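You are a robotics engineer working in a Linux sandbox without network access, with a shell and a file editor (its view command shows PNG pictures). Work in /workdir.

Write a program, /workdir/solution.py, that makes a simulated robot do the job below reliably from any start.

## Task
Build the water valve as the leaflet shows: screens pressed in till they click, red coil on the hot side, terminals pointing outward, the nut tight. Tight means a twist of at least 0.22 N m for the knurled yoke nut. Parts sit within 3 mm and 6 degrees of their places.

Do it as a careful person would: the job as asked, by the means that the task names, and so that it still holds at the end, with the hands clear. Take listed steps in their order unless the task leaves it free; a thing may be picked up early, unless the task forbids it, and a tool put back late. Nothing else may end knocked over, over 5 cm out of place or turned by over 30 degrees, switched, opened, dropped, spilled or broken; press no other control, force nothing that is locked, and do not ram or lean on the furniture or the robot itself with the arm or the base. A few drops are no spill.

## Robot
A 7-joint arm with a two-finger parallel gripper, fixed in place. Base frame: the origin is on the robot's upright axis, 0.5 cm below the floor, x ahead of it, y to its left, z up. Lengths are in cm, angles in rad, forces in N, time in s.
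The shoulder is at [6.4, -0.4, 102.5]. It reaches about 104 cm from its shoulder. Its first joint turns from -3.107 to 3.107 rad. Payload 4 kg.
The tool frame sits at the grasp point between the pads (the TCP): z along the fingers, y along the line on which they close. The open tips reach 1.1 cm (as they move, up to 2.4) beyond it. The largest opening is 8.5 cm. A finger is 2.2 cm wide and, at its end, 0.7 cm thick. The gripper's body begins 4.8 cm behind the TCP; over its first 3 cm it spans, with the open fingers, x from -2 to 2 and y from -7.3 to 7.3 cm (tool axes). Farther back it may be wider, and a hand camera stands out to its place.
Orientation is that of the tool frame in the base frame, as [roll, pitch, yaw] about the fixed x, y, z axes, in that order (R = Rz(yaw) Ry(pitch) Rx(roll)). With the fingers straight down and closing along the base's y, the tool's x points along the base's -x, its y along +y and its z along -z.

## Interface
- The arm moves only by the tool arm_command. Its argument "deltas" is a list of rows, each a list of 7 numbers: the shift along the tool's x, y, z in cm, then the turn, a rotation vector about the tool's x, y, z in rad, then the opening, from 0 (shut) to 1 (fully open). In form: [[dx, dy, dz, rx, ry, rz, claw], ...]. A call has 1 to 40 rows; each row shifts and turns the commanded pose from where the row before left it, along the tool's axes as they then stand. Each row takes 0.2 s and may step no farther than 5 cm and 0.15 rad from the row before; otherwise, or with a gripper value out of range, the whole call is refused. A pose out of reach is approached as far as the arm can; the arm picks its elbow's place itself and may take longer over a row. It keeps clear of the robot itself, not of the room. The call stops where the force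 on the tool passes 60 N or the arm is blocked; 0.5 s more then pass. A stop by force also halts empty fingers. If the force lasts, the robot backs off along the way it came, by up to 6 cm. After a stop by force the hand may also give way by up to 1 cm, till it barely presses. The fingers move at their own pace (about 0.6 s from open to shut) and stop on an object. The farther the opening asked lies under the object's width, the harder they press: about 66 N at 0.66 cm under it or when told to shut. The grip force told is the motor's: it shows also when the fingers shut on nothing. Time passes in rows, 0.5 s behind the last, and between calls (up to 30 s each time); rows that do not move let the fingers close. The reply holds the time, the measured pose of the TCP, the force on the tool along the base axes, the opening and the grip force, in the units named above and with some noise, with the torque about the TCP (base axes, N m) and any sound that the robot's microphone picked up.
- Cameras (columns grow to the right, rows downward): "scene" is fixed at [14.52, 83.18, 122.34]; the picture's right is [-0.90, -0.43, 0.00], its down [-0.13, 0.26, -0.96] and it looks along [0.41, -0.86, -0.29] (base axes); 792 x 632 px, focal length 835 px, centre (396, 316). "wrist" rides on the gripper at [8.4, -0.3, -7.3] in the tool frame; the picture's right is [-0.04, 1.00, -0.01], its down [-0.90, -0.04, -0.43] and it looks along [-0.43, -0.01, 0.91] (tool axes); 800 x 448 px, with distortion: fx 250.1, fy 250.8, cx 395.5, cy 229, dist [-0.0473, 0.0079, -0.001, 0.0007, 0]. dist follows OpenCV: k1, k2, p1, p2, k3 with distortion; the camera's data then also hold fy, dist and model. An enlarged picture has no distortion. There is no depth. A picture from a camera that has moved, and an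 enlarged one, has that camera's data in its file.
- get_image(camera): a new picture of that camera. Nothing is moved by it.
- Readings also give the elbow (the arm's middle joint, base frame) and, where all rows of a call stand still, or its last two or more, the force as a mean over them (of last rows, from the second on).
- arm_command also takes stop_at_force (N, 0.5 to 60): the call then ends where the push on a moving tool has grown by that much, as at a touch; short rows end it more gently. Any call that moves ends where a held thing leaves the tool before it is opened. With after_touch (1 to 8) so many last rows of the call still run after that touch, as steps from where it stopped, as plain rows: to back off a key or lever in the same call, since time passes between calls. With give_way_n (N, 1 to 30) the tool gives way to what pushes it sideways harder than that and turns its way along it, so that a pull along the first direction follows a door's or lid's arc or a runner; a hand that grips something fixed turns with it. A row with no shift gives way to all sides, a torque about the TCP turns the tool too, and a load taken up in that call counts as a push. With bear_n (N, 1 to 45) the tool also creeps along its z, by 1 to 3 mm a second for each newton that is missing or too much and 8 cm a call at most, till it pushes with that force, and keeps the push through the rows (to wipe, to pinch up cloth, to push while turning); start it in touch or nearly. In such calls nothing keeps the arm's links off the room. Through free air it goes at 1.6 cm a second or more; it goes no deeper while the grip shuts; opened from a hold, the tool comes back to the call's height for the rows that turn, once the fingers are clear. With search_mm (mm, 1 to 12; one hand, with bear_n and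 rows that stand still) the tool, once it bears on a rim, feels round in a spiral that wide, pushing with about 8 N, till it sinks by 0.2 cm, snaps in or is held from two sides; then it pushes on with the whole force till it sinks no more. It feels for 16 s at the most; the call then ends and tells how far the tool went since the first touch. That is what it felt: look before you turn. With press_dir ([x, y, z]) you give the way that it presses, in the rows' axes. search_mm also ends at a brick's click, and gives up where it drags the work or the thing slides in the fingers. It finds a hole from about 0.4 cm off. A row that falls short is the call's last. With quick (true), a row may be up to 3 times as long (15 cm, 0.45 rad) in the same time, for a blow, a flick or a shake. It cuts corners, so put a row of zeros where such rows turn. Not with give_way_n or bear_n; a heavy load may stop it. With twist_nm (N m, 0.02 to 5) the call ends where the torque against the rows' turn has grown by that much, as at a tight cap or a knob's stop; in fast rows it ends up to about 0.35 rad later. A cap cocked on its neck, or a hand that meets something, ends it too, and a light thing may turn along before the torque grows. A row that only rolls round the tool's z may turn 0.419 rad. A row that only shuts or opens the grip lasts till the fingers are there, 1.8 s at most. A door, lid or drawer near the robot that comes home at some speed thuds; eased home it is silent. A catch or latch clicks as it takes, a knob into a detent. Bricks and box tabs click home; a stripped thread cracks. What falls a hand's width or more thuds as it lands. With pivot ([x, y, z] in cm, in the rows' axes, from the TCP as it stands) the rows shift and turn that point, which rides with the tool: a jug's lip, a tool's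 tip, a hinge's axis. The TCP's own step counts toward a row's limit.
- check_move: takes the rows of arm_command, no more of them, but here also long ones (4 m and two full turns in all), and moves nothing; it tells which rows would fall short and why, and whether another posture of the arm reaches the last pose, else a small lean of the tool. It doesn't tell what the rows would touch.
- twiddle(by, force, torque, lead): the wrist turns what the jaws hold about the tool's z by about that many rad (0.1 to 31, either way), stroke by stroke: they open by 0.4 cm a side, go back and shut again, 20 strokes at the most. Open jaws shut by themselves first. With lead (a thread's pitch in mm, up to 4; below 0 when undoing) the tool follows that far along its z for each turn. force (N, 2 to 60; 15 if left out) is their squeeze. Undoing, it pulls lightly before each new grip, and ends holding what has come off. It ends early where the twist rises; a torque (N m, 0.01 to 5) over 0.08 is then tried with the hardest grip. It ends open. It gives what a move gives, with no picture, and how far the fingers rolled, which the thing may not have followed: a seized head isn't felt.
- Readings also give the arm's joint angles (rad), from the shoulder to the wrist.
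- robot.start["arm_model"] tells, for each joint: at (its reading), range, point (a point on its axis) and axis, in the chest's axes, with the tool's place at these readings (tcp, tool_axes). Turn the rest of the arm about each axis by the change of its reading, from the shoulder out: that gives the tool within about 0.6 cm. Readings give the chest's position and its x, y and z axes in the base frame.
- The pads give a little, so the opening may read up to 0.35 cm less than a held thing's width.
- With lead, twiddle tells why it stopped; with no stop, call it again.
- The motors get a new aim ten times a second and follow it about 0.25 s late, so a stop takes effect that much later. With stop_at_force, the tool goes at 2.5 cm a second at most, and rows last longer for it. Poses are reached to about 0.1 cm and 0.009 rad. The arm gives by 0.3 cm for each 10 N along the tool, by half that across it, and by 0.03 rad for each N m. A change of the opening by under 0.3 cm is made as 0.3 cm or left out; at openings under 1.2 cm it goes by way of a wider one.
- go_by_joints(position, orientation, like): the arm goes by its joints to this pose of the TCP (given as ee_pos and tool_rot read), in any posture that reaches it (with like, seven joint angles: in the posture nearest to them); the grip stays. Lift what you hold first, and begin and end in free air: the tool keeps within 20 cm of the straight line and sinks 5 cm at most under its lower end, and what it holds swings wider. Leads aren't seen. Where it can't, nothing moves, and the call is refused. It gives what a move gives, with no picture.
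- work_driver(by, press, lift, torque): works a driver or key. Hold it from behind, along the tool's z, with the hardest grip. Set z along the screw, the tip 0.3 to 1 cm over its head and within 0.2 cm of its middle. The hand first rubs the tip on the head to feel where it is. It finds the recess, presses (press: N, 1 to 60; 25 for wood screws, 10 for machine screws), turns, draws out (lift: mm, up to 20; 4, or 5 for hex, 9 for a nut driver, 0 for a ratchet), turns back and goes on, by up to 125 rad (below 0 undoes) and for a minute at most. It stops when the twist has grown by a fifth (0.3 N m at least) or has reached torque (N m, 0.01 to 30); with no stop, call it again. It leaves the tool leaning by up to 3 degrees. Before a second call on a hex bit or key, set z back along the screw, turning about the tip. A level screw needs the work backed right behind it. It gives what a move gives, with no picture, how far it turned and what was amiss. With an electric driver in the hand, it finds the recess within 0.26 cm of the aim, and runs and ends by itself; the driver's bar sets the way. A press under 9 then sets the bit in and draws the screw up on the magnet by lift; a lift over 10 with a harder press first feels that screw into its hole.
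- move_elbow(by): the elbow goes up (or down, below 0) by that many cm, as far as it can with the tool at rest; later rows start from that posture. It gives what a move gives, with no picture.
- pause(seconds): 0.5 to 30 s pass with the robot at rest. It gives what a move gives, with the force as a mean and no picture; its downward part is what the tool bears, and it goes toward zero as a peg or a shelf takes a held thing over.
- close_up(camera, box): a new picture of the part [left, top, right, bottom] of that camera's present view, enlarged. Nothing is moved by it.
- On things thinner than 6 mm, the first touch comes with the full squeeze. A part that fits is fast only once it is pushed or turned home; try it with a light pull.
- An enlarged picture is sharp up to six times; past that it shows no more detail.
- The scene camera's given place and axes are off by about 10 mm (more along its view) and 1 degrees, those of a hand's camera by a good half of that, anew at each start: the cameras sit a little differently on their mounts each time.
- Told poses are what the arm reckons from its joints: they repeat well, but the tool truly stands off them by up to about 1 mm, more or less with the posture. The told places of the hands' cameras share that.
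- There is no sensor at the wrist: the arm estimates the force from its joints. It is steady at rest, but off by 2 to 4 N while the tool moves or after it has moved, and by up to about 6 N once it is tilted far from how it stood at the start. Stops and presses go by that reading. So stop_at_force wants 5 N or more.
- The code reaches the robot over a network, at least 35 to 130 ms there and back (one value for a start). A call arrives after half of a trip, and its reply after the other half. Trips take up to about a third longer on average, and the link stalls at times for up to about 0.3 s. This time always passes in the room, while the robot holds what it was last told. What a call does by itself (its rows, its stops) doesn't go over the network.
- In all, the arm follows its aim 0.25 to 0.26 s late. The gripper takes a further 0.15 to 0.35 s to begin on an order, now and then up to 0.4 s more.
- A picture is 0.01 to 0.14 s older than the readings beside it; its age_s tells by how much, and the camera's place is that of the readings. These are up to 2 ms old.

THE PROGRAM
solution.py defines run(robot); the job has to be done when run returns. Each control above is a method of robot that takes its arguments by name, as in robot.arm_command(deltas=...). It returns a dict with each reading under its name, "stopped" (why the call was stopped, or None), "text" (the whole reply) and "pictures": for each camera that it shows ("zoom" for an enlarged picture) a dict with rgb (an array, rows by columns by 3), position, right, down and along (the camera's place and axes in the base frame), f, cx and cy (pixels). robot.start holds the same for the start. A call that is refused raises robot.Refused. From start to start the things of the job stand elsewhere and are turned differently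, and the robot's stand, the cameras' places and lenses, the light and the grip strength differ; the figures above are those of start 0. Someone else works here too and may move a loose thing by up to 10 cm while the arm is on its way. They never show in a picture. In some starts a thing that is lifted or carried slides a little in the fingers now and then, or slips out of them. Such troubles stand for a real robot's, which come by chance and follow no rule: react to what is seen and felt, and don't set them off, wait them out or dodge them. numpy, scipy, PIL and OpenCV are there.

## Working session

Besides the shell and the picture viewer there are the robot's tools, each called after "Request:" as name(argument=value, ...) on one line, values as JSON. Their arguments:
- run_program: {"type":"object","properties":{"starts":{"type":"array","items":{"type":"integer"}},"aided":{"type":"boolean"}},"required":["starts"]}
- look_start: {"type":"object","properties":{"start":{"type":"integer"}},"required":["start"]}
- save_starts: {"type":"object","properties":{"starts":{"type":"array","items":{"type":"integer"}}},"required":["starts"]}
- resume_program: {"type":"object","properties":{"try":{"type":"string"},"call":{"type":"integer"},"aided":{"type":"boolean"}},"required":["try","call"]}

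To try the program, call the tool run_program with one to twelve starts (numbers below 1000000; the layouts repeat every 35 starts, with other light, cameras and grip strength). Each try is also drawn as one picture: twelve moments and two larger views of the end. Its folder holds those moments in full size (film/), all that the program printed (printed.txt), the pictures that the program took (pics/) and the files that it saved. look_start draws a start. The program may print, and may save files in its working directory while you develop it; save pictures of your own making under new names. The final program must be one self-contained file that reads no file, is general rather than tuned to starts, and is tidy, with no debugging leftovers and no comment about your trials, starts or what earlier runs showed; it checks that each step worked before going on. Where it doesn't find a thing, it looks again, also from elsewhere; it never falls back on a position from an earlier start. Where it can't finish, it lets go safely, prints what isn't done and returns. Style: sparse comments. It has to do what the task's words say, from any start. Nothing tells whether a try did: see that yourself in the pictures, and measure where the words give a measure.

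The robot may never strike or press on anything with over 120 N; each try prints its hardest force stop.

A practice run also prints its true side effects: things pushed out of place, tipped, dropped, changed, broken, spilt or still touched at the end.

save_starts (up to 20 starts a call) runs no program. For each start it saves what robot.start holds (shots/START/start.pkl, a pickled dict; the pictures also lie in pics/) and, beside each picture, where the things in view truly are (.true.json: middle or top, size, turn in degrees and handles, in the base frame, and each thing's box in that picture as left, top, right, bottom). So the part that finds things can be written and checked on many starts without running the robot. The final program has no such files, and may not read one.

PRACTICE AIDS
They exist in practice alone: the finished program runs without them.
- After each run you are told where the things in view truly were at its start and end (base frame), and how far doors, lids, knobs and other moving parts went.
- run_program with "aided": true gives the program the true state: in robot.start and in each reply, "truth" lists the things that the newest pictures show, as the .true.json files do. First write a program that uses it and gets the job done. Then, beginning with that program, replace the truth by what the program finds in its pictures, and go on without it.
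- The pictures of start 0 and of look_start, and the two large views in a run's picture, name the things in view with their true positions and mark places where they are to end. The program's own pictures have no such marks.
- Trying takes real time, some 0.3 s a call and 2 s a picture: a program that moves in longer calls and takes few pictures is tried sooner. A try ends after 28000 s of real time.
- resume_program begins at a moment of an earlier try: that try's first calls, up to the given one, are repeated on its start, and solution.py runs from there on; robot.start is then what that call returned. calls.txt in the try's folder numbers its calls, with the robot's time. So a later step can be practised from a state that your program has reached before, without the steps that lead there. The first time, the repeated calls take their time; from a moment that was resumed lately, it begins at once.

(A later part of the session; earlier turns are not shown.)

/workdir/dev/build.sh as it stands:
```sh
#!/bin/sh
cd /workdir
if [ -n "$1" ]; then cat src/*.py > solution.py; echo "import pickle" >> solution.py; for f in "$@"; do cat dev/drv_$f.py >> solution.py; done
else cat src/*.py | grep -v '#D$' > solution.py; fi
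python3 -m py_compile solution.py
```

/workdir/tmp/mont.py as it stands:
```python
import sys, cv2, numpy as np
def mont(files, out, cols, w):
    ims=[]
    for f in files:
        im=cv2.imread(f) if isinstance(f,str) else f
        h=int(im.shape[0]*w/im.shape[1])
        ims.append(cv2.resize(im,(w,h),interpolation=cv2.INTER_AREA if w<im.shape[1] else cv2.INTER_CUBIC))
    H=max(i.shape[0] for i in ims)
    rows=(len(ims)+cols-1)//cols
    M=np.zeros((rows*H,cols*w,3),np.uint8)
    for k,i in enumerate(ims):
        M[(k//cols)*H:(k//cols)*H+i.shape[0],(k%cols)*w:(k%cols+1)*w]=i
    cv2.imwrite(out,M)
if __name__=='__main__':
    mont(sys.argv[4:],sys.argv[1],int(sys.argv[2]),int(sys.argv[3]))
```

View /workdir/runs/032_start3018/film.png

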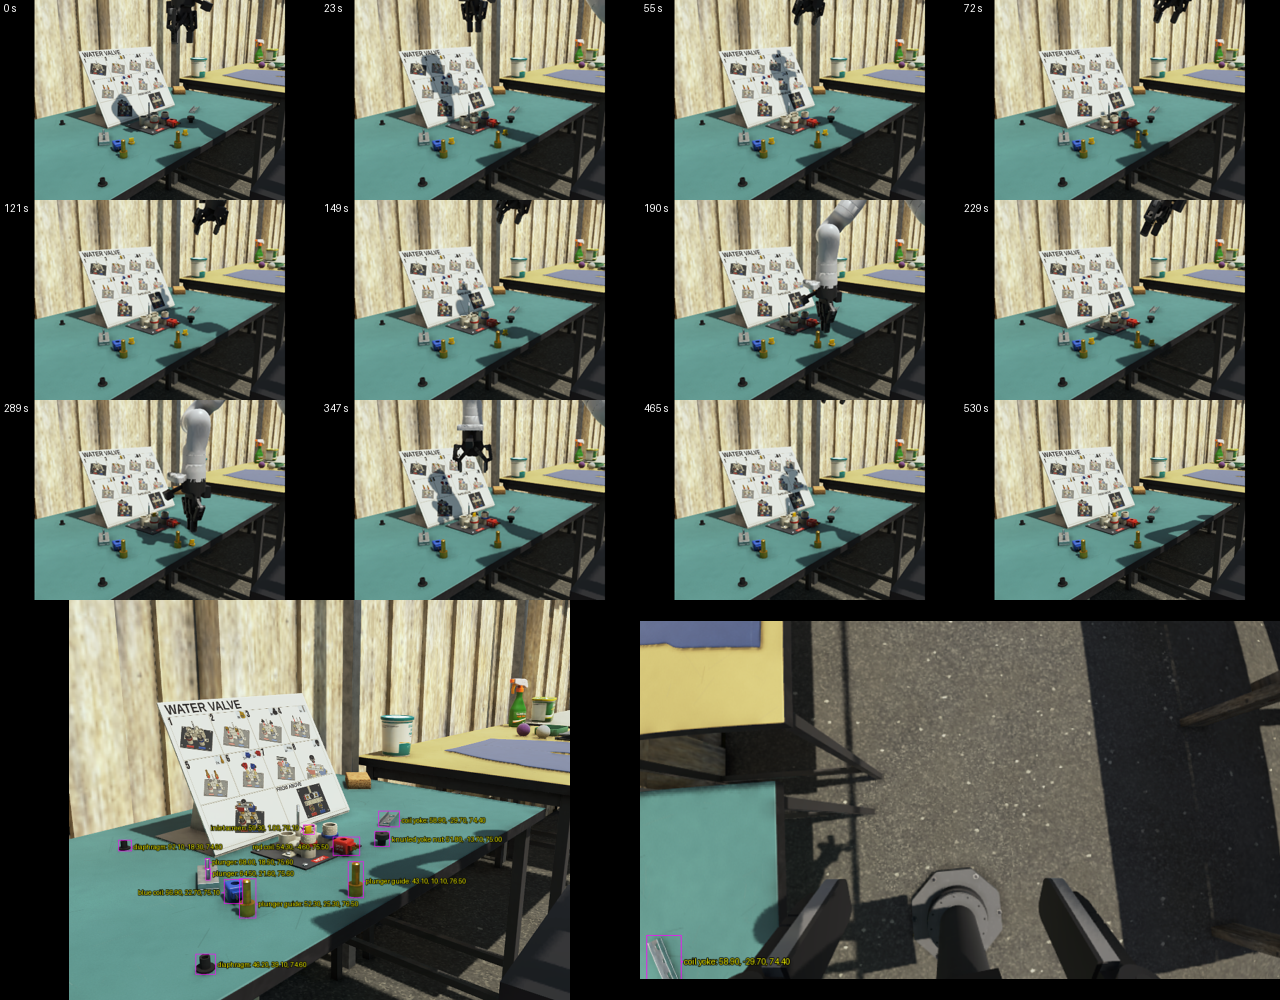

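```bash
cd /workdir && ls runs/032_start3018/pics | grep png | tr '\n' ' '; sed -n '1317,1837p' solution.py
```

```text
000_scene.png 000_wrist.png 004_wrist.png 006_wrist.png 008_wrist.png 009_zoom.png 012_zoom.png 013_zoom.png 016_zoom.png 017_zoom.png 020_wrist.png 022_wrist.png 024_wrist.png 026_wrist.png 029_wrist.png 031_wrist.png 033_wrist.png 035_wrist.png 038_wrist.png 040_wrist.png 042_wrist.png 044_wrist.png 047_wrist.png 049_wrist.png 051_wrist.png 053_wrist.png 056_wrist.png 058_wrist.png 060_wrist.png 062_wrist.png 065_wrist.png 067_wrist.png 069_wrist.png 071_wrist.png 074_wrist.png 076_wrist.png 078_wrist.png 080_wrist.png 083_wrist.png 085_wrist.png 087_wrist.png 089_wrist.png 092_zoom.png 093_zoom.png 096_zoom.png 097_zoom.png 100_zoom.png 102_zoom.png 105_zoom.png 107_zoom.png 110_zoom.png 112_zoom.png 117_zoom.png 119_zoom.png 122_zoom.png 124_zoom.png 126_zoom.png 129_zoom.png 131_zoom.png 134_zoom.png 136_zoom.png 150_wrist.png 152_wrist.png 154_wrist.png 156_wrist.png 158_wrist.png 160_wrist.png 163_wrist.png 165_wrist.png 167_wrist.png 169_wrist.png 171_wrist.png 173_wrist.png 176_zoom.png 178_zoom.png 180_zoom.png 191_zoom.png 203_zoom.png 205_zoom.png 207_zoom.png 220_wrist.png 222_wrist.png 224_wrist.png 226_wrist.png 228_wrist.png 230_wrist.png 232_wrist.png 234_wrist.png 237_wrist.png 239_wrist.png 241_wrist.png 243_wrist.png 245_zoom.png 247_zoom.png 250_zoom.png 252_zoom.png 254_zoom.png 257_zoom.png 259_zoom.png 261_zoom.png 263_zoom.png 264_zoom.png 266_zoom.png 269_zoom.png 271_zoom.png 273_zoom.png 275_zoom.png 278_zoom.png 280_zoom.png # ---------------------------------------------------------------- handling the parts

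class Handler(Finder):
    """Picks parts up, stands them upright and lowers them into their seats."""

    def __init__(self, robot):
        super().__init__(robot)
        self.pinch, self.held_width = None, 0.
        self.blocked = []

    def choose_grip(self, part):
        """The best pose, opening and grip for taking a part as it lies; no grip if it lies too far out for one."""
        poses, costs, choices, up = [], [], [], part.pose[:3, 2]
        for rank, grip in enumerate(part.grips):
            axis, width, point, bite = grip
            if axis is not None:
                yaws = bearing(part.pose[:, axis]) + np.array([PI / 2, -PI / 2]) if abs(part.pose[2, axis]) < .6 else ()
            elif abs(up[2]) < .96:
                yaws = bearing(up) + np.array([0, PI])
            else:
                yaws = self.arm.azimuth(part.middle) + np.arange(16) * PI / 8
            for yaw, lean, cant in itertools.product(yaws, LEANS, (0, .12, -.12, .25, -.25)):
                T = tool_pose(apply(part.pose, point), yaw, lean) @ frame(turn=(cant, 0, 0))
                x, y, z = up @ T[:3, :3]
                askew = abs(y) if axis is None else norm(np.cross(part.pose[:3, axis], T[:3, 1]))
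                lean_when_upright = np.arctan2(x, -z)
                beyond = max(lean_when_upright - max(LEANS), min(LEANS) - lean_when_upright, 0) + 2.5 * max(abs(y) - .6, 0)
                cost = 1.2 * rank + 2 * abs(lean_when_upright) * np.hypot(x, z) + 6 * beyond + 6 * askew + 1.5 * abs(lean)
                deeper = .8 * max(abs(lean) - .3, 0) * (axis is None and up[2] > .96)
                for aside, back in itertools.product((0, .4, -.4, .75, -.75), (0, .2)):
                    poses.append(T @ frame((aside, 0, bite + deeper - back - tip_reach(width))))
                    costs.append(cost + abs(aside) + 4 * back)
                    choices.append(grip)
        poses = np.array(poses)
        ways = np.stack([poses, poses @ frame((0, 0, -2)), poses @ frame((0, 0, -4))], 1)
        costs += self.arm.strain(ways).max(1) + .05 * np.abs(self.arm.wind(poses))
        costs += sum(4 * (norm((poses - T) * (1, 1, 1, .2), axis=(1, 2)) < .5) for T in self.blocked)
        best = (np.inf,)
        for i in np.argsort(costs)[:1500]:
            if costs[i] > best[0]:
                break
            for spare, extra in ((1.6, 0), (.8, .3)):
                opening = choices[i][1] + spare
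                balls = hand_balls(choices[i][1] + .5)
                rubs = max((balls[:, 3] - part.distance(apply(poses[i], balls[:, :3]))).max(), 0)
                hits, nears = (self.risk(ways[i], opening, margin, skip=[part]).max() for margin in (.12, .8))
                best = min(best, (costs[i] + extra + 20 * (rubs + hits) + nears, i, opening))
        _, i, opening = best
        if self.radius(part.middle) > 70:
            if self.arm.slack(poses[i]) < -1 or self.risk([poses[i]], opening, 0, skip=[part])[0] > .2:
                return self.rough_grip(part)
        return poses[i], opening, choices[i]

    def rough_grip(self, part):
        """Any hold on a far part that will do for bringing it nearer."""
        outward = self.arm.azimuth(part.middle) - PI
        options = list(itertools.product((0, .25, -.25, .5, -.5), np.arange(0, 1.1, .05), (0, .4, .75), (0, .2, .4, .6)))
        poses = np.array([tool_pose(part.middle, outward + turn, lean) @ frame((aside, 0, .8 - back - tip_reach(0)))
                          for turn, lean, aside, back in options])
        widths = 2 * np.abs(poses[:, :3, 1] @ (part.corners - part.middle).T).max(1)
        costs = np.abs(options).sum(1) + self.arm.strain(poses) + 3 * np.maximum(widths + 1 - WIDEST, 0)
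        costs += 20 * self.risk(poses, min(widths[0], WIDEST), .12, skip=[part])
        i = costs.argmin()
        if costs[i] > 20:
            raise Failed(f'the {part.kind} is out of reach')
        return poses[i], min(widths[i] + 1.5, WIDEST), None

    def settle(self, goal):
        """Nudges the tool till its readings agree with the goal."""
        arm = self.arm
        for _ in range(4):
            miss = goal[:3, 3] - arm.pose[:3, 3]
            if not .05 < norm(miss * (1, 1, .6)) < .5:
                break
            arm.send([frame(.8 * miss) @ arm.aim] * 2)

    def check_held(self):
        if self.arm.width < self.held_width - .14 or self.arm.reply['grip_force'] < 3:
            self.last_seen = apply(self.arm.pose, self.held.middle)
            kind, self.held = self.held.kind, None
            raise Failed(f'the {kind} slipped out of the fingers')

    def reach_for(self, part, T, width):
        """Brings the open fingers round a part; at a low one they feel for the floor."""
        arm = self.arm
        self.travel(T @ frame((0, 0, -4)))
        for _ in range(2):
            if norm(arm.pose[:3, 3] - T[:3, 3]) > .25:
                touched = arm.go(T, step=.3, stop_at_force=8)
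        if norm(arm.pose[:3, 3] - T[:3, 3]) > .3:
            self.blocked.append(T)
            self.mistaken += [part] * int(part.score < self.FAIR)
            raise Failed(f'the fingers met something beside the {part.kind}')
        if not touched:
            self.settle(T)
        if apply(T, (0, 0, tip_reach(width)))[2] < part.bottom + .75 and part.tilt > 1:
            arm.go(raised(arm.aim, -.4), step=.08, stop_at_force=6)
            arm.go(raised(arm.aim, .04))
        self.loose.remove(part)

    def lift(self, held):
        arm = self.arm
        self.held, self.held_width = held, arm.width
        if not arm.go(self.within_reach(raised(arm.aim, 1.6)), step=.4):
            arm.go(self.within_reach(raised(arm.aim, 4)), step=1.5)
        self.check_held()

    def bring_near(self, part, T):
        arm = self.arm
        self.reach_for(part, T, arm.opening)
        arm.grip(0)
        if arm.width < .12:
            raise Failed(f'the fingers did not close on the {part.kind}')
        self.lift(part.at(inv(arm.pose) @ part.pose))
        self.set_down()

    def pick(self, guess):
        arm = self.arm
        part, _ = self.look_closely(guess, yaw_and_swing(self.choose_grip(guess)[0])[0])
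        if not part:
            raise Failed(f'the {guess.kind} is not where it was')
        T, arm.opening, grip = self.choose_grip(part)
        if not grip:
            self.bring_near(part, T)
            return self.pick(self.loose[-1])
        axis, width, point, _ = grip
        self.reach_for(part, T, width)
        arm.grip(width - (.6 if part.kind == 'diaphragm' else 1.1))
        widest = max(grip[1] for grip in part.grips) if part.tilt > 1 and axis is None else width
        if arm.reply['grip_force'] < 4 or not max(width - .55, .12) < arm.width < widest + .3:
            raise Failed(f'the fingers did not close on the {part.kind}')
        part = part.at(inv(arm.pose) @ part.pose)
        axes, point = part.pose[:3, :3].T, apply(part.pose, point)
        across = unit(np.cross(axes[2], np.cross((0, 1, 0), axes[2]))) if axis is None else axes[axis]
        self.pinch = point * (1, 0, 1)
        self.lift(part.moved((0, -point[1], 0), np.cross(across, (0, np.sign(across[1]), 0)), point))

    def look_in_hand(self):
        """Measures how the part sits between the fingers now. Squeezed rubber matches its shape only poorly."""
        view, held = self.close_view(apply(self.arm.pose, self.held.middle), self.held.radius + .5), self.held
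        view.pose = self.mount
        best = refine(held, [view], (.1, .05, .1, .01, .02, 0), FINE[1:])
        if best.score < .72 or norm(best.middle - held.middle) > .15:
            best.score = max(best.score + .04, .8 if held.kind == 'diaphragm' else .68)
            for x, z, turn in itertools.product((0, .35, -.35), (0, .3, .6, -.3), (0, .15, -.15, .35, -.35)):
                slid = refine(held.moved((x, 0, z), (0, turn, 0), self.pinch), [view], (.25, .05, .25, .01, .1, 0))
                shift, swing = slid.middle - held.middle, rotvec(slid.pose @ inv(held.pose))
                slid.score -= .03 * norm(shift) + .2 * norm(np.cross(shift, self.arm.pose[2, :3])) + .1 * norm(swing)
                best = max(best, slid, key=lambda one: one.score)
        self.held = best

    def let_go(self):
        arm = self.arm
        part = self.held.at(arm.pose @ self.held.pose)
        self.held, self.last_seen = None, part.middle
        arm.grip(max(arm.opening + 1.5, arm.width + .5))
        self.back_off()
        return part

    def back_off(self):
        self.arm.go(self.within_reach(self.arm.aim @ frame((0, 0, -4.5))), step=1.)

    def free_places(self):
        """A few places on the bare table, well within reach, with much room and not far from the hand."""
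        places, room = self.table.level(self.table.z, 5).reshape(-1, 3), self.table.bare[::5, ::5].ravel()
        room = np.min([room + 1, self.table.distance(places + 8 * UP) - 6] + [t.distance(places) for t in self.things()], 0)
        merit = np.minimum(room, 9) - .04 * norm(places - self.arm.pose[:3, 3], axis=1)
        merit -= .6 * np.maximum(np.abs(self.radius(places) - 52) - 8, 0)
        for _ in range(5):
            place = places[merit.argmax()]
            yield place, merit.max()
            merit[norm(places - place, axis=1) < 7] = -np.inf

    def set_down(self):
        """Puts the held part on a free place, as nearly upright as the hand can turn it."""
        arm, part, poses, costs = self.arm, self.held, [], []
        axis, places = part.pose[:3, 2], list(self.free_places())
        steady = TOPPLES_AT.get(part.kind, .8)
        hinges = [unit(np.cross(axis, -UP))] if norm(axis[:2]) > .02 else [np.array([0, 1., 0])]
        for hinge, tilt in itertools.product(hinges, (0, .1, .2, .3, .45, .6, .9, 1.2, 1.4, 1.57, 1.8, 2.1)):
            up = frame(turn=tilt * hinge)[:3, :3] @ axis
            level = DOWN @ frame(turn=unit(np.cross(up, -UP)) * np.arccos(np.clip(-up[2], -1, 1)))
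            balls, corners = hand_balls(arm.width)[:8], apply(level, part.corners)
            drop = max(corners[:, 2].min() + .08 - (apply(level, balls[:, :3])[:, 2] - balls[:, 3]).min(), 0)
            level = frame((*-apply(level, part.middle)[:2], drop - corners[:, 2].min())) @ level
            for (place, merit), yaw in itertools.product(places, np.arange(16) * PI / 8):
                poses.append(frame(place) @ spin(yaw) @ level)
                costs.append(3 * drop + (5 * (tilt / steady) ** 2 if tilt < steady else 12 + abs(tilt - PI / 2)) - .5 * merit)
        poses = np.array(poses)
        costs += arm.strain(poses) + arm.strain(raised(poses, 4)) + .1 * np.abs(arm.wind(poses) - arm.wind(arm.aim))
        costs += 20 * self.risk(poses, arm.width + 1, .3) + self.risk(poses, arm.width + 1, 1.5)
        T = poses[costs.argmin()]
        self.travel(raised(T, 3))
        arm.go(raised(T, .5), step=.6, stop_at_force=8)
        arm.go(raised(T, -.08), step=.1, stop_at_force=5)
        self.check_held()
        self.loose.append(self.let_go())

    def make_room(self, part):
        """If the fingers could not get at a part, puts the part that crowds it aside."""
        crowd = [thing for thing in self.loose if thing is not part and thing.kind not in ('rack', 'plunger')
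                 and thing.distance(part.corners).min() < 2]
        if crowd and self.blocked and norm(self.blocked[-1][:3, 3] - part.middle) < part.radius + 2.5:
            self.blocked.pop()
            self.pick(crowd[0])
            self.set_down()

    def way_in(self, seat, part):
        """The best turn of a held part about its seat's axis, and what speaks against it."""
        turns = np.arange(24) * PI / 12 if part.kind in ROUND else [0] if 'coil' in part.kind else [0, PI]
        poses = np.array([seat.pose @ spin(turn) @ inv(part.pose) for turn in turns])
        opening, lean = self.held_width + 1, PI - part.tilt
        costs = self.arm.strain(poses) + self.arm.strain(raised(poses, 5)) - .15 * poses[:, :3, 0] @ seat.pose[:3, 0]
        costs += 20 * self.risk(poses, opening, .05) + self.risk(raised(poses, .8), opening, 1.)
        if part.kind == 'nut':
            costs += 25 * lean + 10 * norm(part.middle[:2]) - self.arm.wind(poses)
        return turns[costs.argmin()], costs.min() + lean * (1 if part.kind == 'plunger' else 5)

    def well_held(self, seat):
        """Whether the part can go in about as well as with a fresh grip from straight above."""
        _, width, point, bite = seat.grips[0]
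        fresh = seat.at(inv(tool_pose(point, 0) @ frame((0, 0, bite - tip_reach(width)))))
        return self.way_in(seat, self.held)[1] < self.way_in(seat, fresh)[1] + 2

    def lower(self, home):
        """Lowers the part by touch, feeling for the opening if it lands on a rim; tells whether it got home."""
        arm = self.arm
        for attempt in range(4):
            if attempt > 1:
                arm.send([arm.aim] * 3, bear_n=9, search_mm=3, press_dir=(-arm.aim[2, :3]).tolist())
                arm.aim = arm.pose.copy()
                home = frame((arm.pose[:3, 3] - home[:3, 3]) * (1, 1, 0)) @ home
            arm.go(raised(home, -.25), step=.12, stop_at_force=7)
            self.check_held()
            if arm.pose[2, 3] - home[2, 3] < .3:
                return True
        return False

    def insert(self, seat, depth):
        """Brings the held part into a seat that begins this far above its end; False if it needs a new grip."""
        arm = self.arm
        if not self.well_held(seat):
            return False
        goal = seat.pose @ spin(self.way_in(seat, self.held)[0])
        self.travel(raised(goal @ inv(self.held.pose), depth + 2))
        for _ in range(2):
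            self.look_in_hand()
            if not self.well_held(seat):
                return False
            home = goal @ inv(self.held.pose)
            if not arm.go(raised(home, depth + 1.5), raised(home, depth + .35), step=.5, stop_at_force=8):
                self.settle(raised(home, depth + .35))
            self.check_held()
            if self.lower(home):
                return True
            arm.go(raised(arm.aim, home[2, 3] + depth + 2 - arm.aim[2, 3]), step=.4)
            self.check_held()
        self.last_seen = seat.middle
        raise Failed(f'the {seat.kind} does not go in')


# ---------------------------------------------------------------- the job

TIGHT = .22
ATTEMPTS = 14
GRAVE = {'not found': 1, 'not click': 2, 'passed its limit': 4}


class Builder(Handler):
    """Fits the parts in the leaflet's order. A step is a kind of part and a side of the valve."""

    def __init__(self, robot):
        super().__init__(robot)
        self.mislaid = self.disturbed = False

    def to_do(self):
        hot = self.hot or 1
        steps = [(kind, side) for kind in ('screen', 'diaphragm', 'plunger', 'guide') for side in (hot, -hot)]
        steps += [('red coil', hot), ('blue coil', -hot), ('yoke', 0), ('nut', 0)]
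        return [step for step in steps if step not in self.fitted]

    def screens(self):
        return [part for part in self.fitted.values() if part.kind == 'screen']

    def clicked(self, new=1):
        """Whether the fitted screens and this many new ones have clicked, with none popping out since."""
        heard = self.arm.sounds.count
        return heard('snap') + heard('click') - heard('pop') >= len(self.screens()) + new

    def press(self, new=1):
        """Presses ever harder till the screen clicks, and eases off; tells whether it clicked."""
        arm = self.arm
        start = arm.pose.copy()
        for force in (15, 25, 35, 45):
            if not self.clicked(new):
                arm.send([arm.aim] * 6, bear_n=force, press_dir=(-arm.aim[2, :3]).tolist())
                arm.aim = raised(arm.pose, -.03 * force)
        for _ in range(3):
            if not self.clicked(new) and norm(arm.force) < 54:
                arm.send([raised(arm.aim, -.22)] * 3)
        arm.go(start, step=.4)
        return self.clicked(new)

    def press_with_fingertips(self, screen, new=1):
        """Presses with the shut fingers set across the screen's tab, which cannot slide on it as the pads may."""
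        arm = self.arm
        top, turns = apply(screen.frame, (0, 0, 2)), np.arange(16) * PI / 8
        poses = np.array([tool_pose(top + tip_reach(0) * UP, bearing(screen.pose[:, 0]) + turn) for turn in turns])
        T = poses[(arm.strain(poses) + 3 * self.risk(poses, 0, .3) + 3 * np.cos(turns) ** 2).argmin()]
        arm.opening = 0.
        self.travel(raised(T, 4))
        self.settle(raised(T, 4))
        arm.go(raised(T, -.2), step=.2, stop_at_force=7)
        clicked = self.press(new)
        self.back_off()
        return clicked

    def nut_height(self, views):
        """How far the nut on the stud stands above its seat; None if it is not on the stud."""
        step = ('nut', 0)
        found = [self.seen_seated(step, views, lift) for lift in (0, .25, .5, .75, 1.)]
        nut = max(filter(None, found), key=lambda one: one.score, default=None)
        return nut and nut.middle[2] - self.seat(*step).middle[2]

    def round_nut(self, height, wind):
        """The pose with the open fingers on both sides of the nut."""
        nut = self.seat('nut', 0)
        _, width, point, bite = nut.grips[0]
        place = apply(nut.pose, point) + (height + tip_reach(width) - bite + .05) * UP
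        return tool_pose(place, self.arm.azimuth(place) + wind - PI)

    def twist_after(self, turn):
        """Turns the tool on by a little and reads the torque against that."""
        self.arm.send([self.arm.aim @ spin(turn)] * 2)
        return self.arm.reply['torque'][2]

    def tighten(self):
        """Turns in short strokes, each with a new hold on the knurl, till the firmest ones are clearly enough."""
        arm, twists = self.arm, []
        start, opening = arm.aim, arm.opening
        for stroke in range(12):
            arm.go(start @ spin(-.15 * stroke % (PI / 6)))
            idle = [self.twist_after(.02) for _ in range(5)]
            arm.grip(0)
            loaded = [self.twist_after(.02) for _ in range(14)]
            arm.grip(opening)
            idle += [self.twist_after(.02) for _ in range(5)]
            twists.append(np.mean(loaded[3:]) - np.mean(idle))
            if any(np.mean(sorted(twists)[-n:]) > TIGHT + .28 / np.sqrt(n) for n in range(2, stroke + 2)):
                return True
        return False

    def start_thread(self):
        """Gives the nut most of a turn on the stud before the fingers first let go of it."""
        arm = self.arm
        stud = frame(apply(arm.aim, self.held.middle))
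        turns = np.arange(0, min(arm.reply['joint angles'][6] + 2.7, 5.5), .14)
        arm.send([stud @ spin(-turn) @ inv(stud) @ arm.aim for turn in turns], bear_n=6)

    def screw_down(self):
        """Runs the nut down the stud and tightens it."""
        arm, width = self.arm, self.seat('nut', 0).grips[0][1]
        self.held, self.last_seen, height = None, self.valve.middle, np.inf
        for _ in range(10):
            stiff = arm.twiddle(by=25, force=20, torque=.5, lead=1.25)
            before, height = height, self.nut_height([self.close_view(apply(arm.pose, (0, 0, 2)), 2.5)])
            if height is None:
                self.back_off()
                height = self.nut_height(self.seat_views(('nut', 0)))
                if height is None:
                    raise Failed('the nut came off the stud')
                arm.opening = width + 1.2
                self.travel(self.round_nut(height + 4, 1.2))
            arm.go(self.round_nut(height, 1.2), step=.5)
            if stiff and height < .3:
                break
            if stiff and height > before - .05:
                arm.twiddle(by=-3, force=40, lead=-1.25)
        else:
            raise Failed('the nut does not run down the stud')
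        tight = self.tighten()
        self.back_off()
        if not tight:
            raise Failed('the nut does not get tight')

    def fetch(self, seat):
        kind = seat.kind
        self.survey([kind for kind, _ in self.to_do()] if self.mislaid else [kind])
        self.mislaid = False
        parts = [thing for thing in self.loose if thing.kind == kind]
        if not parts:
            self.mistaken += [thing for thing in self.loose if thing.score < .8]
            self.loose, self.last_seen = [], self.valve.middle
            raise Failed(f'the {kind} was not found')
        part = min(parts, key=lambda part: norm(part.middle - seat.middle))
        self.make_room(part)
        self.pick(part)

    def fit_part(self, step):
        kind, seat = step[0], self.seat(*step)
        _, foot, mouth = np.multiply(SEATS[kind], seat.scale[1])
        if kind == 'nut':
            seat.pose, foot = raised(seat.pose, mouth - foot - .25), mouth - .25
        if not self.clicked(0) and not any(self.press_with_fingertips(screen, 0) for screen in self.screens()):
            raise Failed('a screen has come loose')
        self.fetch(seat)
        if not self.insert(seat, mouth - foot):
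            self.set_down()
            return
        fast = kind != 'screen' or self.press()
        if kind == 'nut':
            self.start_thread()
            self.screw_down()
        else:
            self.let_go()
        part = self.seen_seated(step, [self.close_view(seat.middle, seat.radius + 1)])
        if not part or not fast:
            raise Failed(f'the {kind} does not seem to sit right')
        self.fitted[step] = part

    def inspect(self, step):
        """Finishes the step if its part is in the seat after all; tells whether the part is there, even askew."""
        views = self.seat_views(step)
        if step[0] == 'nut':
            height = self.nut_height(views)
            if height is not None:
                self.arm.opening = self.seat(*step).grips[0][1] + 1.2
                self.travel(self.round_nut(height + 4, 1.2))
                self.arm.go(self.round_nut(height, 1.2), step=.4, stop_at_force=8)
                self.screw_down()
                views = self.seat_views(step)
        part = self.seen_seated(step, views)
        if part:
            if step[0] == 'screen' and not self.clicked() and not self.press_with_fingertips(part):
                raise Failed('the screen does not click')
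            self.fitted[step] = part
        else:
            part = self.seen_askew(step, views)
            if part:
                self.loose = [thing for thing in self.loose if norm(thing.middle - part.middle) > 1.5] + [part]
        return bool(part)

    def review(self):
        """After a mishap near the valve: sees how far each of its two stacks is built."""
        current = self.to_do()[0]
        covered = self.inspect(current)
        for side in (1, -1):
            if not covered or current[1] == -side:
                stack = [step for step in self.fitted if step[0] != 'screen' and step[1] != -side][::-1]
                gone = list(itertools.takewhile(lambda step: not self.seen_seated(step, self.seat_views(step)), stack))
                for step in gone if len(gone) < 3 else ():
                    del self.fitted[step]
        if self.to_do() and self.to_do()[0] != current and current not in self.fitted:
            self.inspect(self.to_do()[0])

    def free_hand(self):
        """Gets the hand empty and up into free air."""
        arm = self.arm
        arm.send([arm.aim] * 3)
        if self.held:
            with suppress(Failed):
                self.check_held()
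        if self.held:
            arm.go(self.within_reach(raised(arm.aim, 5)), step=1.)
            self.set_down()
        else:
            arm.grip(arm.width + 1)
            self.back_off()

    def recover(self):
        self.disturbed |= self.last_seen is not None and norm((self.last_seen - self.valve.middle)[:2]) < 11
        self.free_hand()
        self.mislaid = True
        if self.to_do()[0][0] == 'plunger':
            self.loose = [thing for thing in self.loose if thing.kind not in ('plunger', 'rack')]
        if self.disturbed:
            self.review()
            self.disturbed = False

    def take_stock(self):
        for attempt in range(5):
            try:
                wide = self.get_bearings(attempt)
                break
            except Failed:
                if attempt == 4:
                    raise
        with suppress(Failed):
            self.survey([kind for kind, _ in self.to_do()], wide)

    def build(self):
        self.take_stock()
        mishap, trouble, attempts = None, {}, Counter()
        while self.to_do():
            step = self.to_do()[0]
            attempts[step] += .5 + sum(more for words, more in GRAVE.items() if words in mishap) if mishap else 1
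            if attempts[step] > ATTEMPTS:
                raise Failed(trouble.get(step, f'no good grip on the {step[0]}'))
            try:
                if mishap:
                    self.recover()
                else:
                    self.fit_part(step)
                mishap = None
            except Failed as failure:
                mishap = trouble[step] = str(failure)

    def withdraw(self):
        if self.to_do() and self.table.bare is not None:
            self.free_hand()
        self.travel(self.overhead(50, self.arm.azimuth(self.arm.pose[:3, 3])))


def run(robot):
    builder = Builder(robot)
    try:
        builder.build()
    except Exception as failure:
        print(f'Stopped: {failure}. Not done: ' + ', '.join(kind for kind, _ in builder.to_do()))
    with suppress(Failed, robot.Refused):
        builder.withdraw()
```

```bash
cd /workdir && dev/build.sh log main && cat dev/drv_log.py dev/drv_main.py && sed -n 95,116p runs/032_start3018/calls.txt && cd runs/032_start3018/pics && python3 /workdir/tmp/mont.py /workdir/tmp/m.png 3 530 134_zoom.png 136_zoom.png 150_wrist.png 176_zoom.png 178_zoom.png 180_zoom.png 205_zoom.png 207_zoom.png 220_wrist.png
```

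```text
import time as _t
np.set_printoptions(suppress=True, linewidth=220, precision=3)
_log = open('log.txt', 'w')
def log(*a): print(*a, file=_log, flush=True)
class Spy:
    def __init__(s, r): s.r = r; s.start = r.start; s.n = 0; s.tag = ''; s.truth = r.start.get('truth'); s.last = r.start; pickle.dump({k: v for k, v in r.start.items() if k != 'pictures'}, open('start.pkl', 'wb')); s.pics = []
    def __getattr__(s, name):
        def call(**kw):
            s.n += 1
            try: o = getattr(s.r, name)(**kw)
            except s.r.Refused as e:
                log('#', s.n, name, 'REFUSED', e); raise
            if o.get('pictures'):
                s.truth = o.get('truth'); s.pics.append(dict(n=s.n, tag=s.tag, truth=s.truth, width=s.last['grip_width'], pos=s.last['ee_pos'])); pickle.dump(s.pics, open('pics.pkl', 'wb'))
                log('#', s.n, 'PIC', len(s.pics) - 1, name, s.tag)
            elif 'ee_pos' in o:
                s.last = o
                known = ('time', 'ee_pos', 'tool_rot', 'force', 'torque', 'grip_', 'joint', 'elbow', 'chest', 'mean')
                extra = [l for l in o['text'].split('\n') if not l.startswith(known)]
                log('#', s.n, name[:7], len(kw.get('deltas', ())), {k: v for k, v in kw.items() if k != 'deltas'} or '', o['time'], o['ee_pos'], 'F', o['force'], 'Tz', o['torque'][2], 'w', o['grip_width'], o['grip_force'], 'q7', o['joint angles'][6], 'el', round(o['elbow'][2]), *extra)
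            return o
        return s.r.Refused if name == 'Refused' else call
_run = run
def run(robot):
    r = Spy(robot); t0 = _t.time()
    try: _run(r)
    finally: pickle.dump(r.pics, open('pics.pkl', 'wb')); log('END real', round(_t.time() - t0), 'cpu', round(_t.process_time()), 'pics', len(r.pics), 'MB', __import__('resource').getrusage(0).ru_maxrss // 1024)
95 143.5 s arm_command
96 143.6 s close_up
97 146.1 s arm_command
98 149.1 s go_by_joints
99 152.1 s arm_command
100 152.1 s close_up
101 156.4 s arm_command
102 156.5 s close_up
103 158.5 s arm_command
104 158.6 s close_up
105 162.8 s arm_command
106 162.9 s close_up
107 166.4 s arm_command
108 166.5 s close_up
109 170.0 s arm_command
110 170.1 s close_up
111 175.1 s arm_command
112 175.2 s close_up
113 180.3 s arm_command
114 180.4 s close_up
115 184.2 s arm_command
116 184.3 s close_up
```

View /workdir/tmp/m.png

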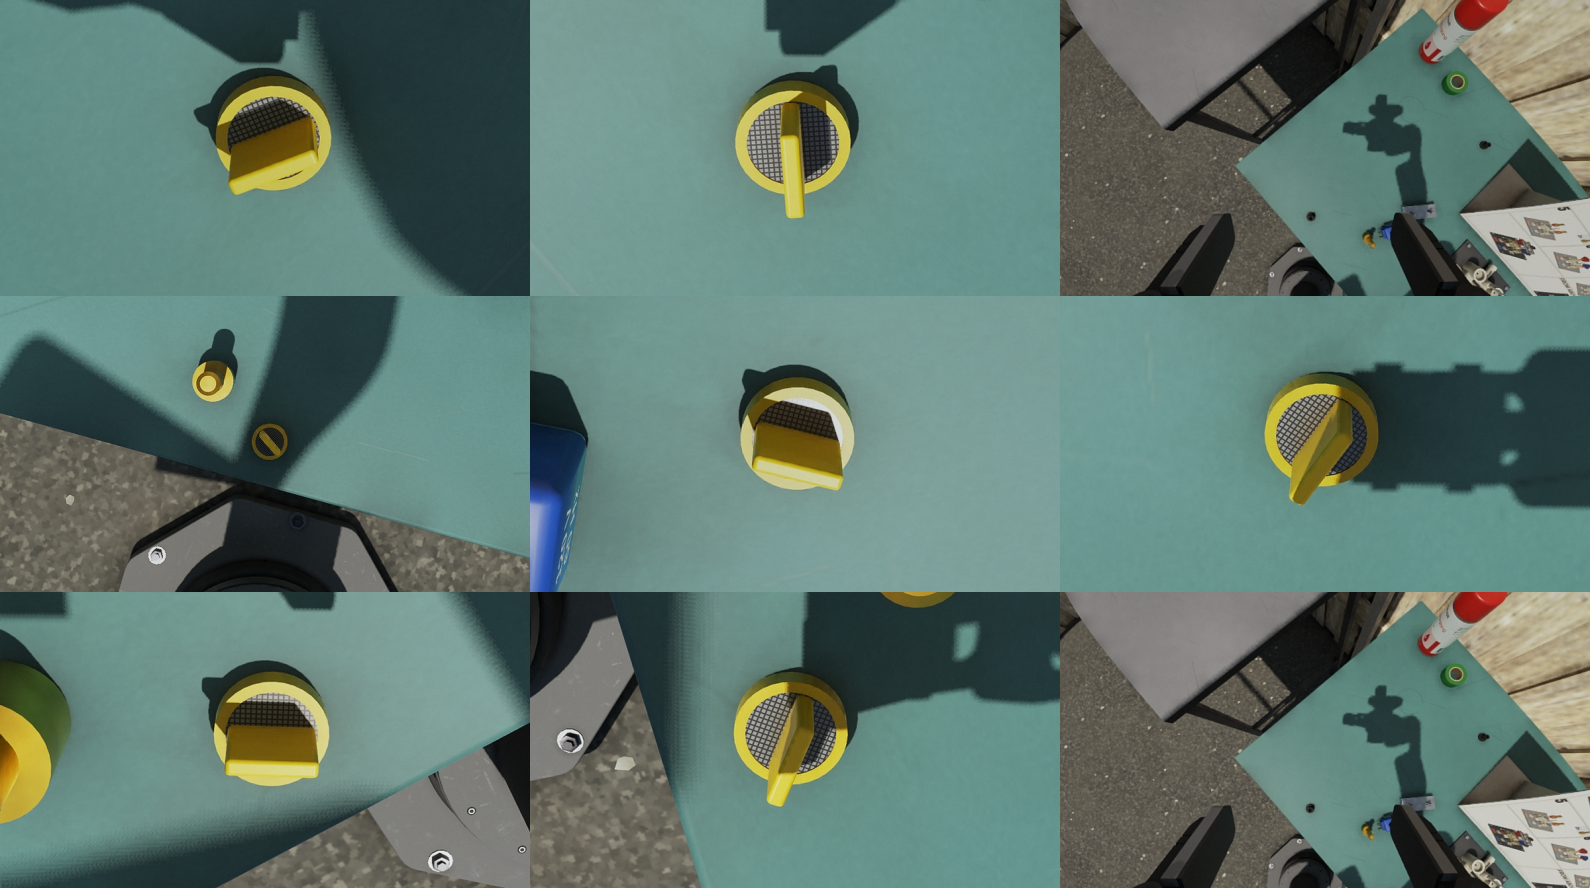

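Request:
run_program(starts=[3018], aided=true)

```text
start 3018: the program ran to its end; ended at 1305 s after 605 calls; force stops 0; side effects: none; picture: runs/033_start3018/film.png
truly, at the start (base frame, cm): diaphragm middle [46.2, 39.1, 74.6], turned 97.0 degrees; plunger middle [64.5, 21.6, 75.6], turned 108.0 degrees; plunger guide middle [43.1, 10.1, 76.5], turned -167.0 degrees; red coil middle [54.3, -4.6, 75.5], turned -178.0 degrees; diaphragm middle [92.1, 18.3, 74.6], turned -91.0 degrees; plunger middle [68.0, 18.5, 75.6], turned -65.0 degrees; plunger guide middle [52.3, 25.3, 76.5], turned 10.0 degrees; blue coil middle [56.9, 22.7, 75.1], turned 149.0 degrees; coil yoke middle [58.9, -29.7, 74.4], turned -75.0 degrees; inlet screen middle [46.7, -0.5, 74.8], turned 56.0 degrees; inlet screen middle [57.1, 16.5, 74.8], turned 57.0 degrees; knurled yoke nut middle [51.8, -13.7, 75.0], turned 179.0 degrees; plunger rack middle [66.3, 20.0, 74.5], turned -41.0 degrees; valve leaflet middle [81.8, -10.3, 88.0], turned -94.0 degrees
truly, at the end (base frame, cm): plunger guide middle [64.8, 0.7, 79.8], turned -95.0 degrees; red coil middle [64.9, 1.5, 80.2], turned 85.0 degrees; plunger guide middle [64.3, -5.7, 79.8], turned -114.0 degrees; blue coil middle [64.3, -6.5, 80.2], turned -94.0 degrees; coil yoke middle [64.6, -2.6, 82.0], turned 86.0 degrees; inlet screen middle [59.3, 1.0, 79.1], turned 105.0 degrees; inlet screen middle [58.8, -5.3, 79.1], turned -94.0 degrees; knurled yoke nut middle [64.6, -2.6, 82.9], turned -89.0 degrees; valve leaflet middle [81.8, -10.3, 88.0], turned -94.0 degrees
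```

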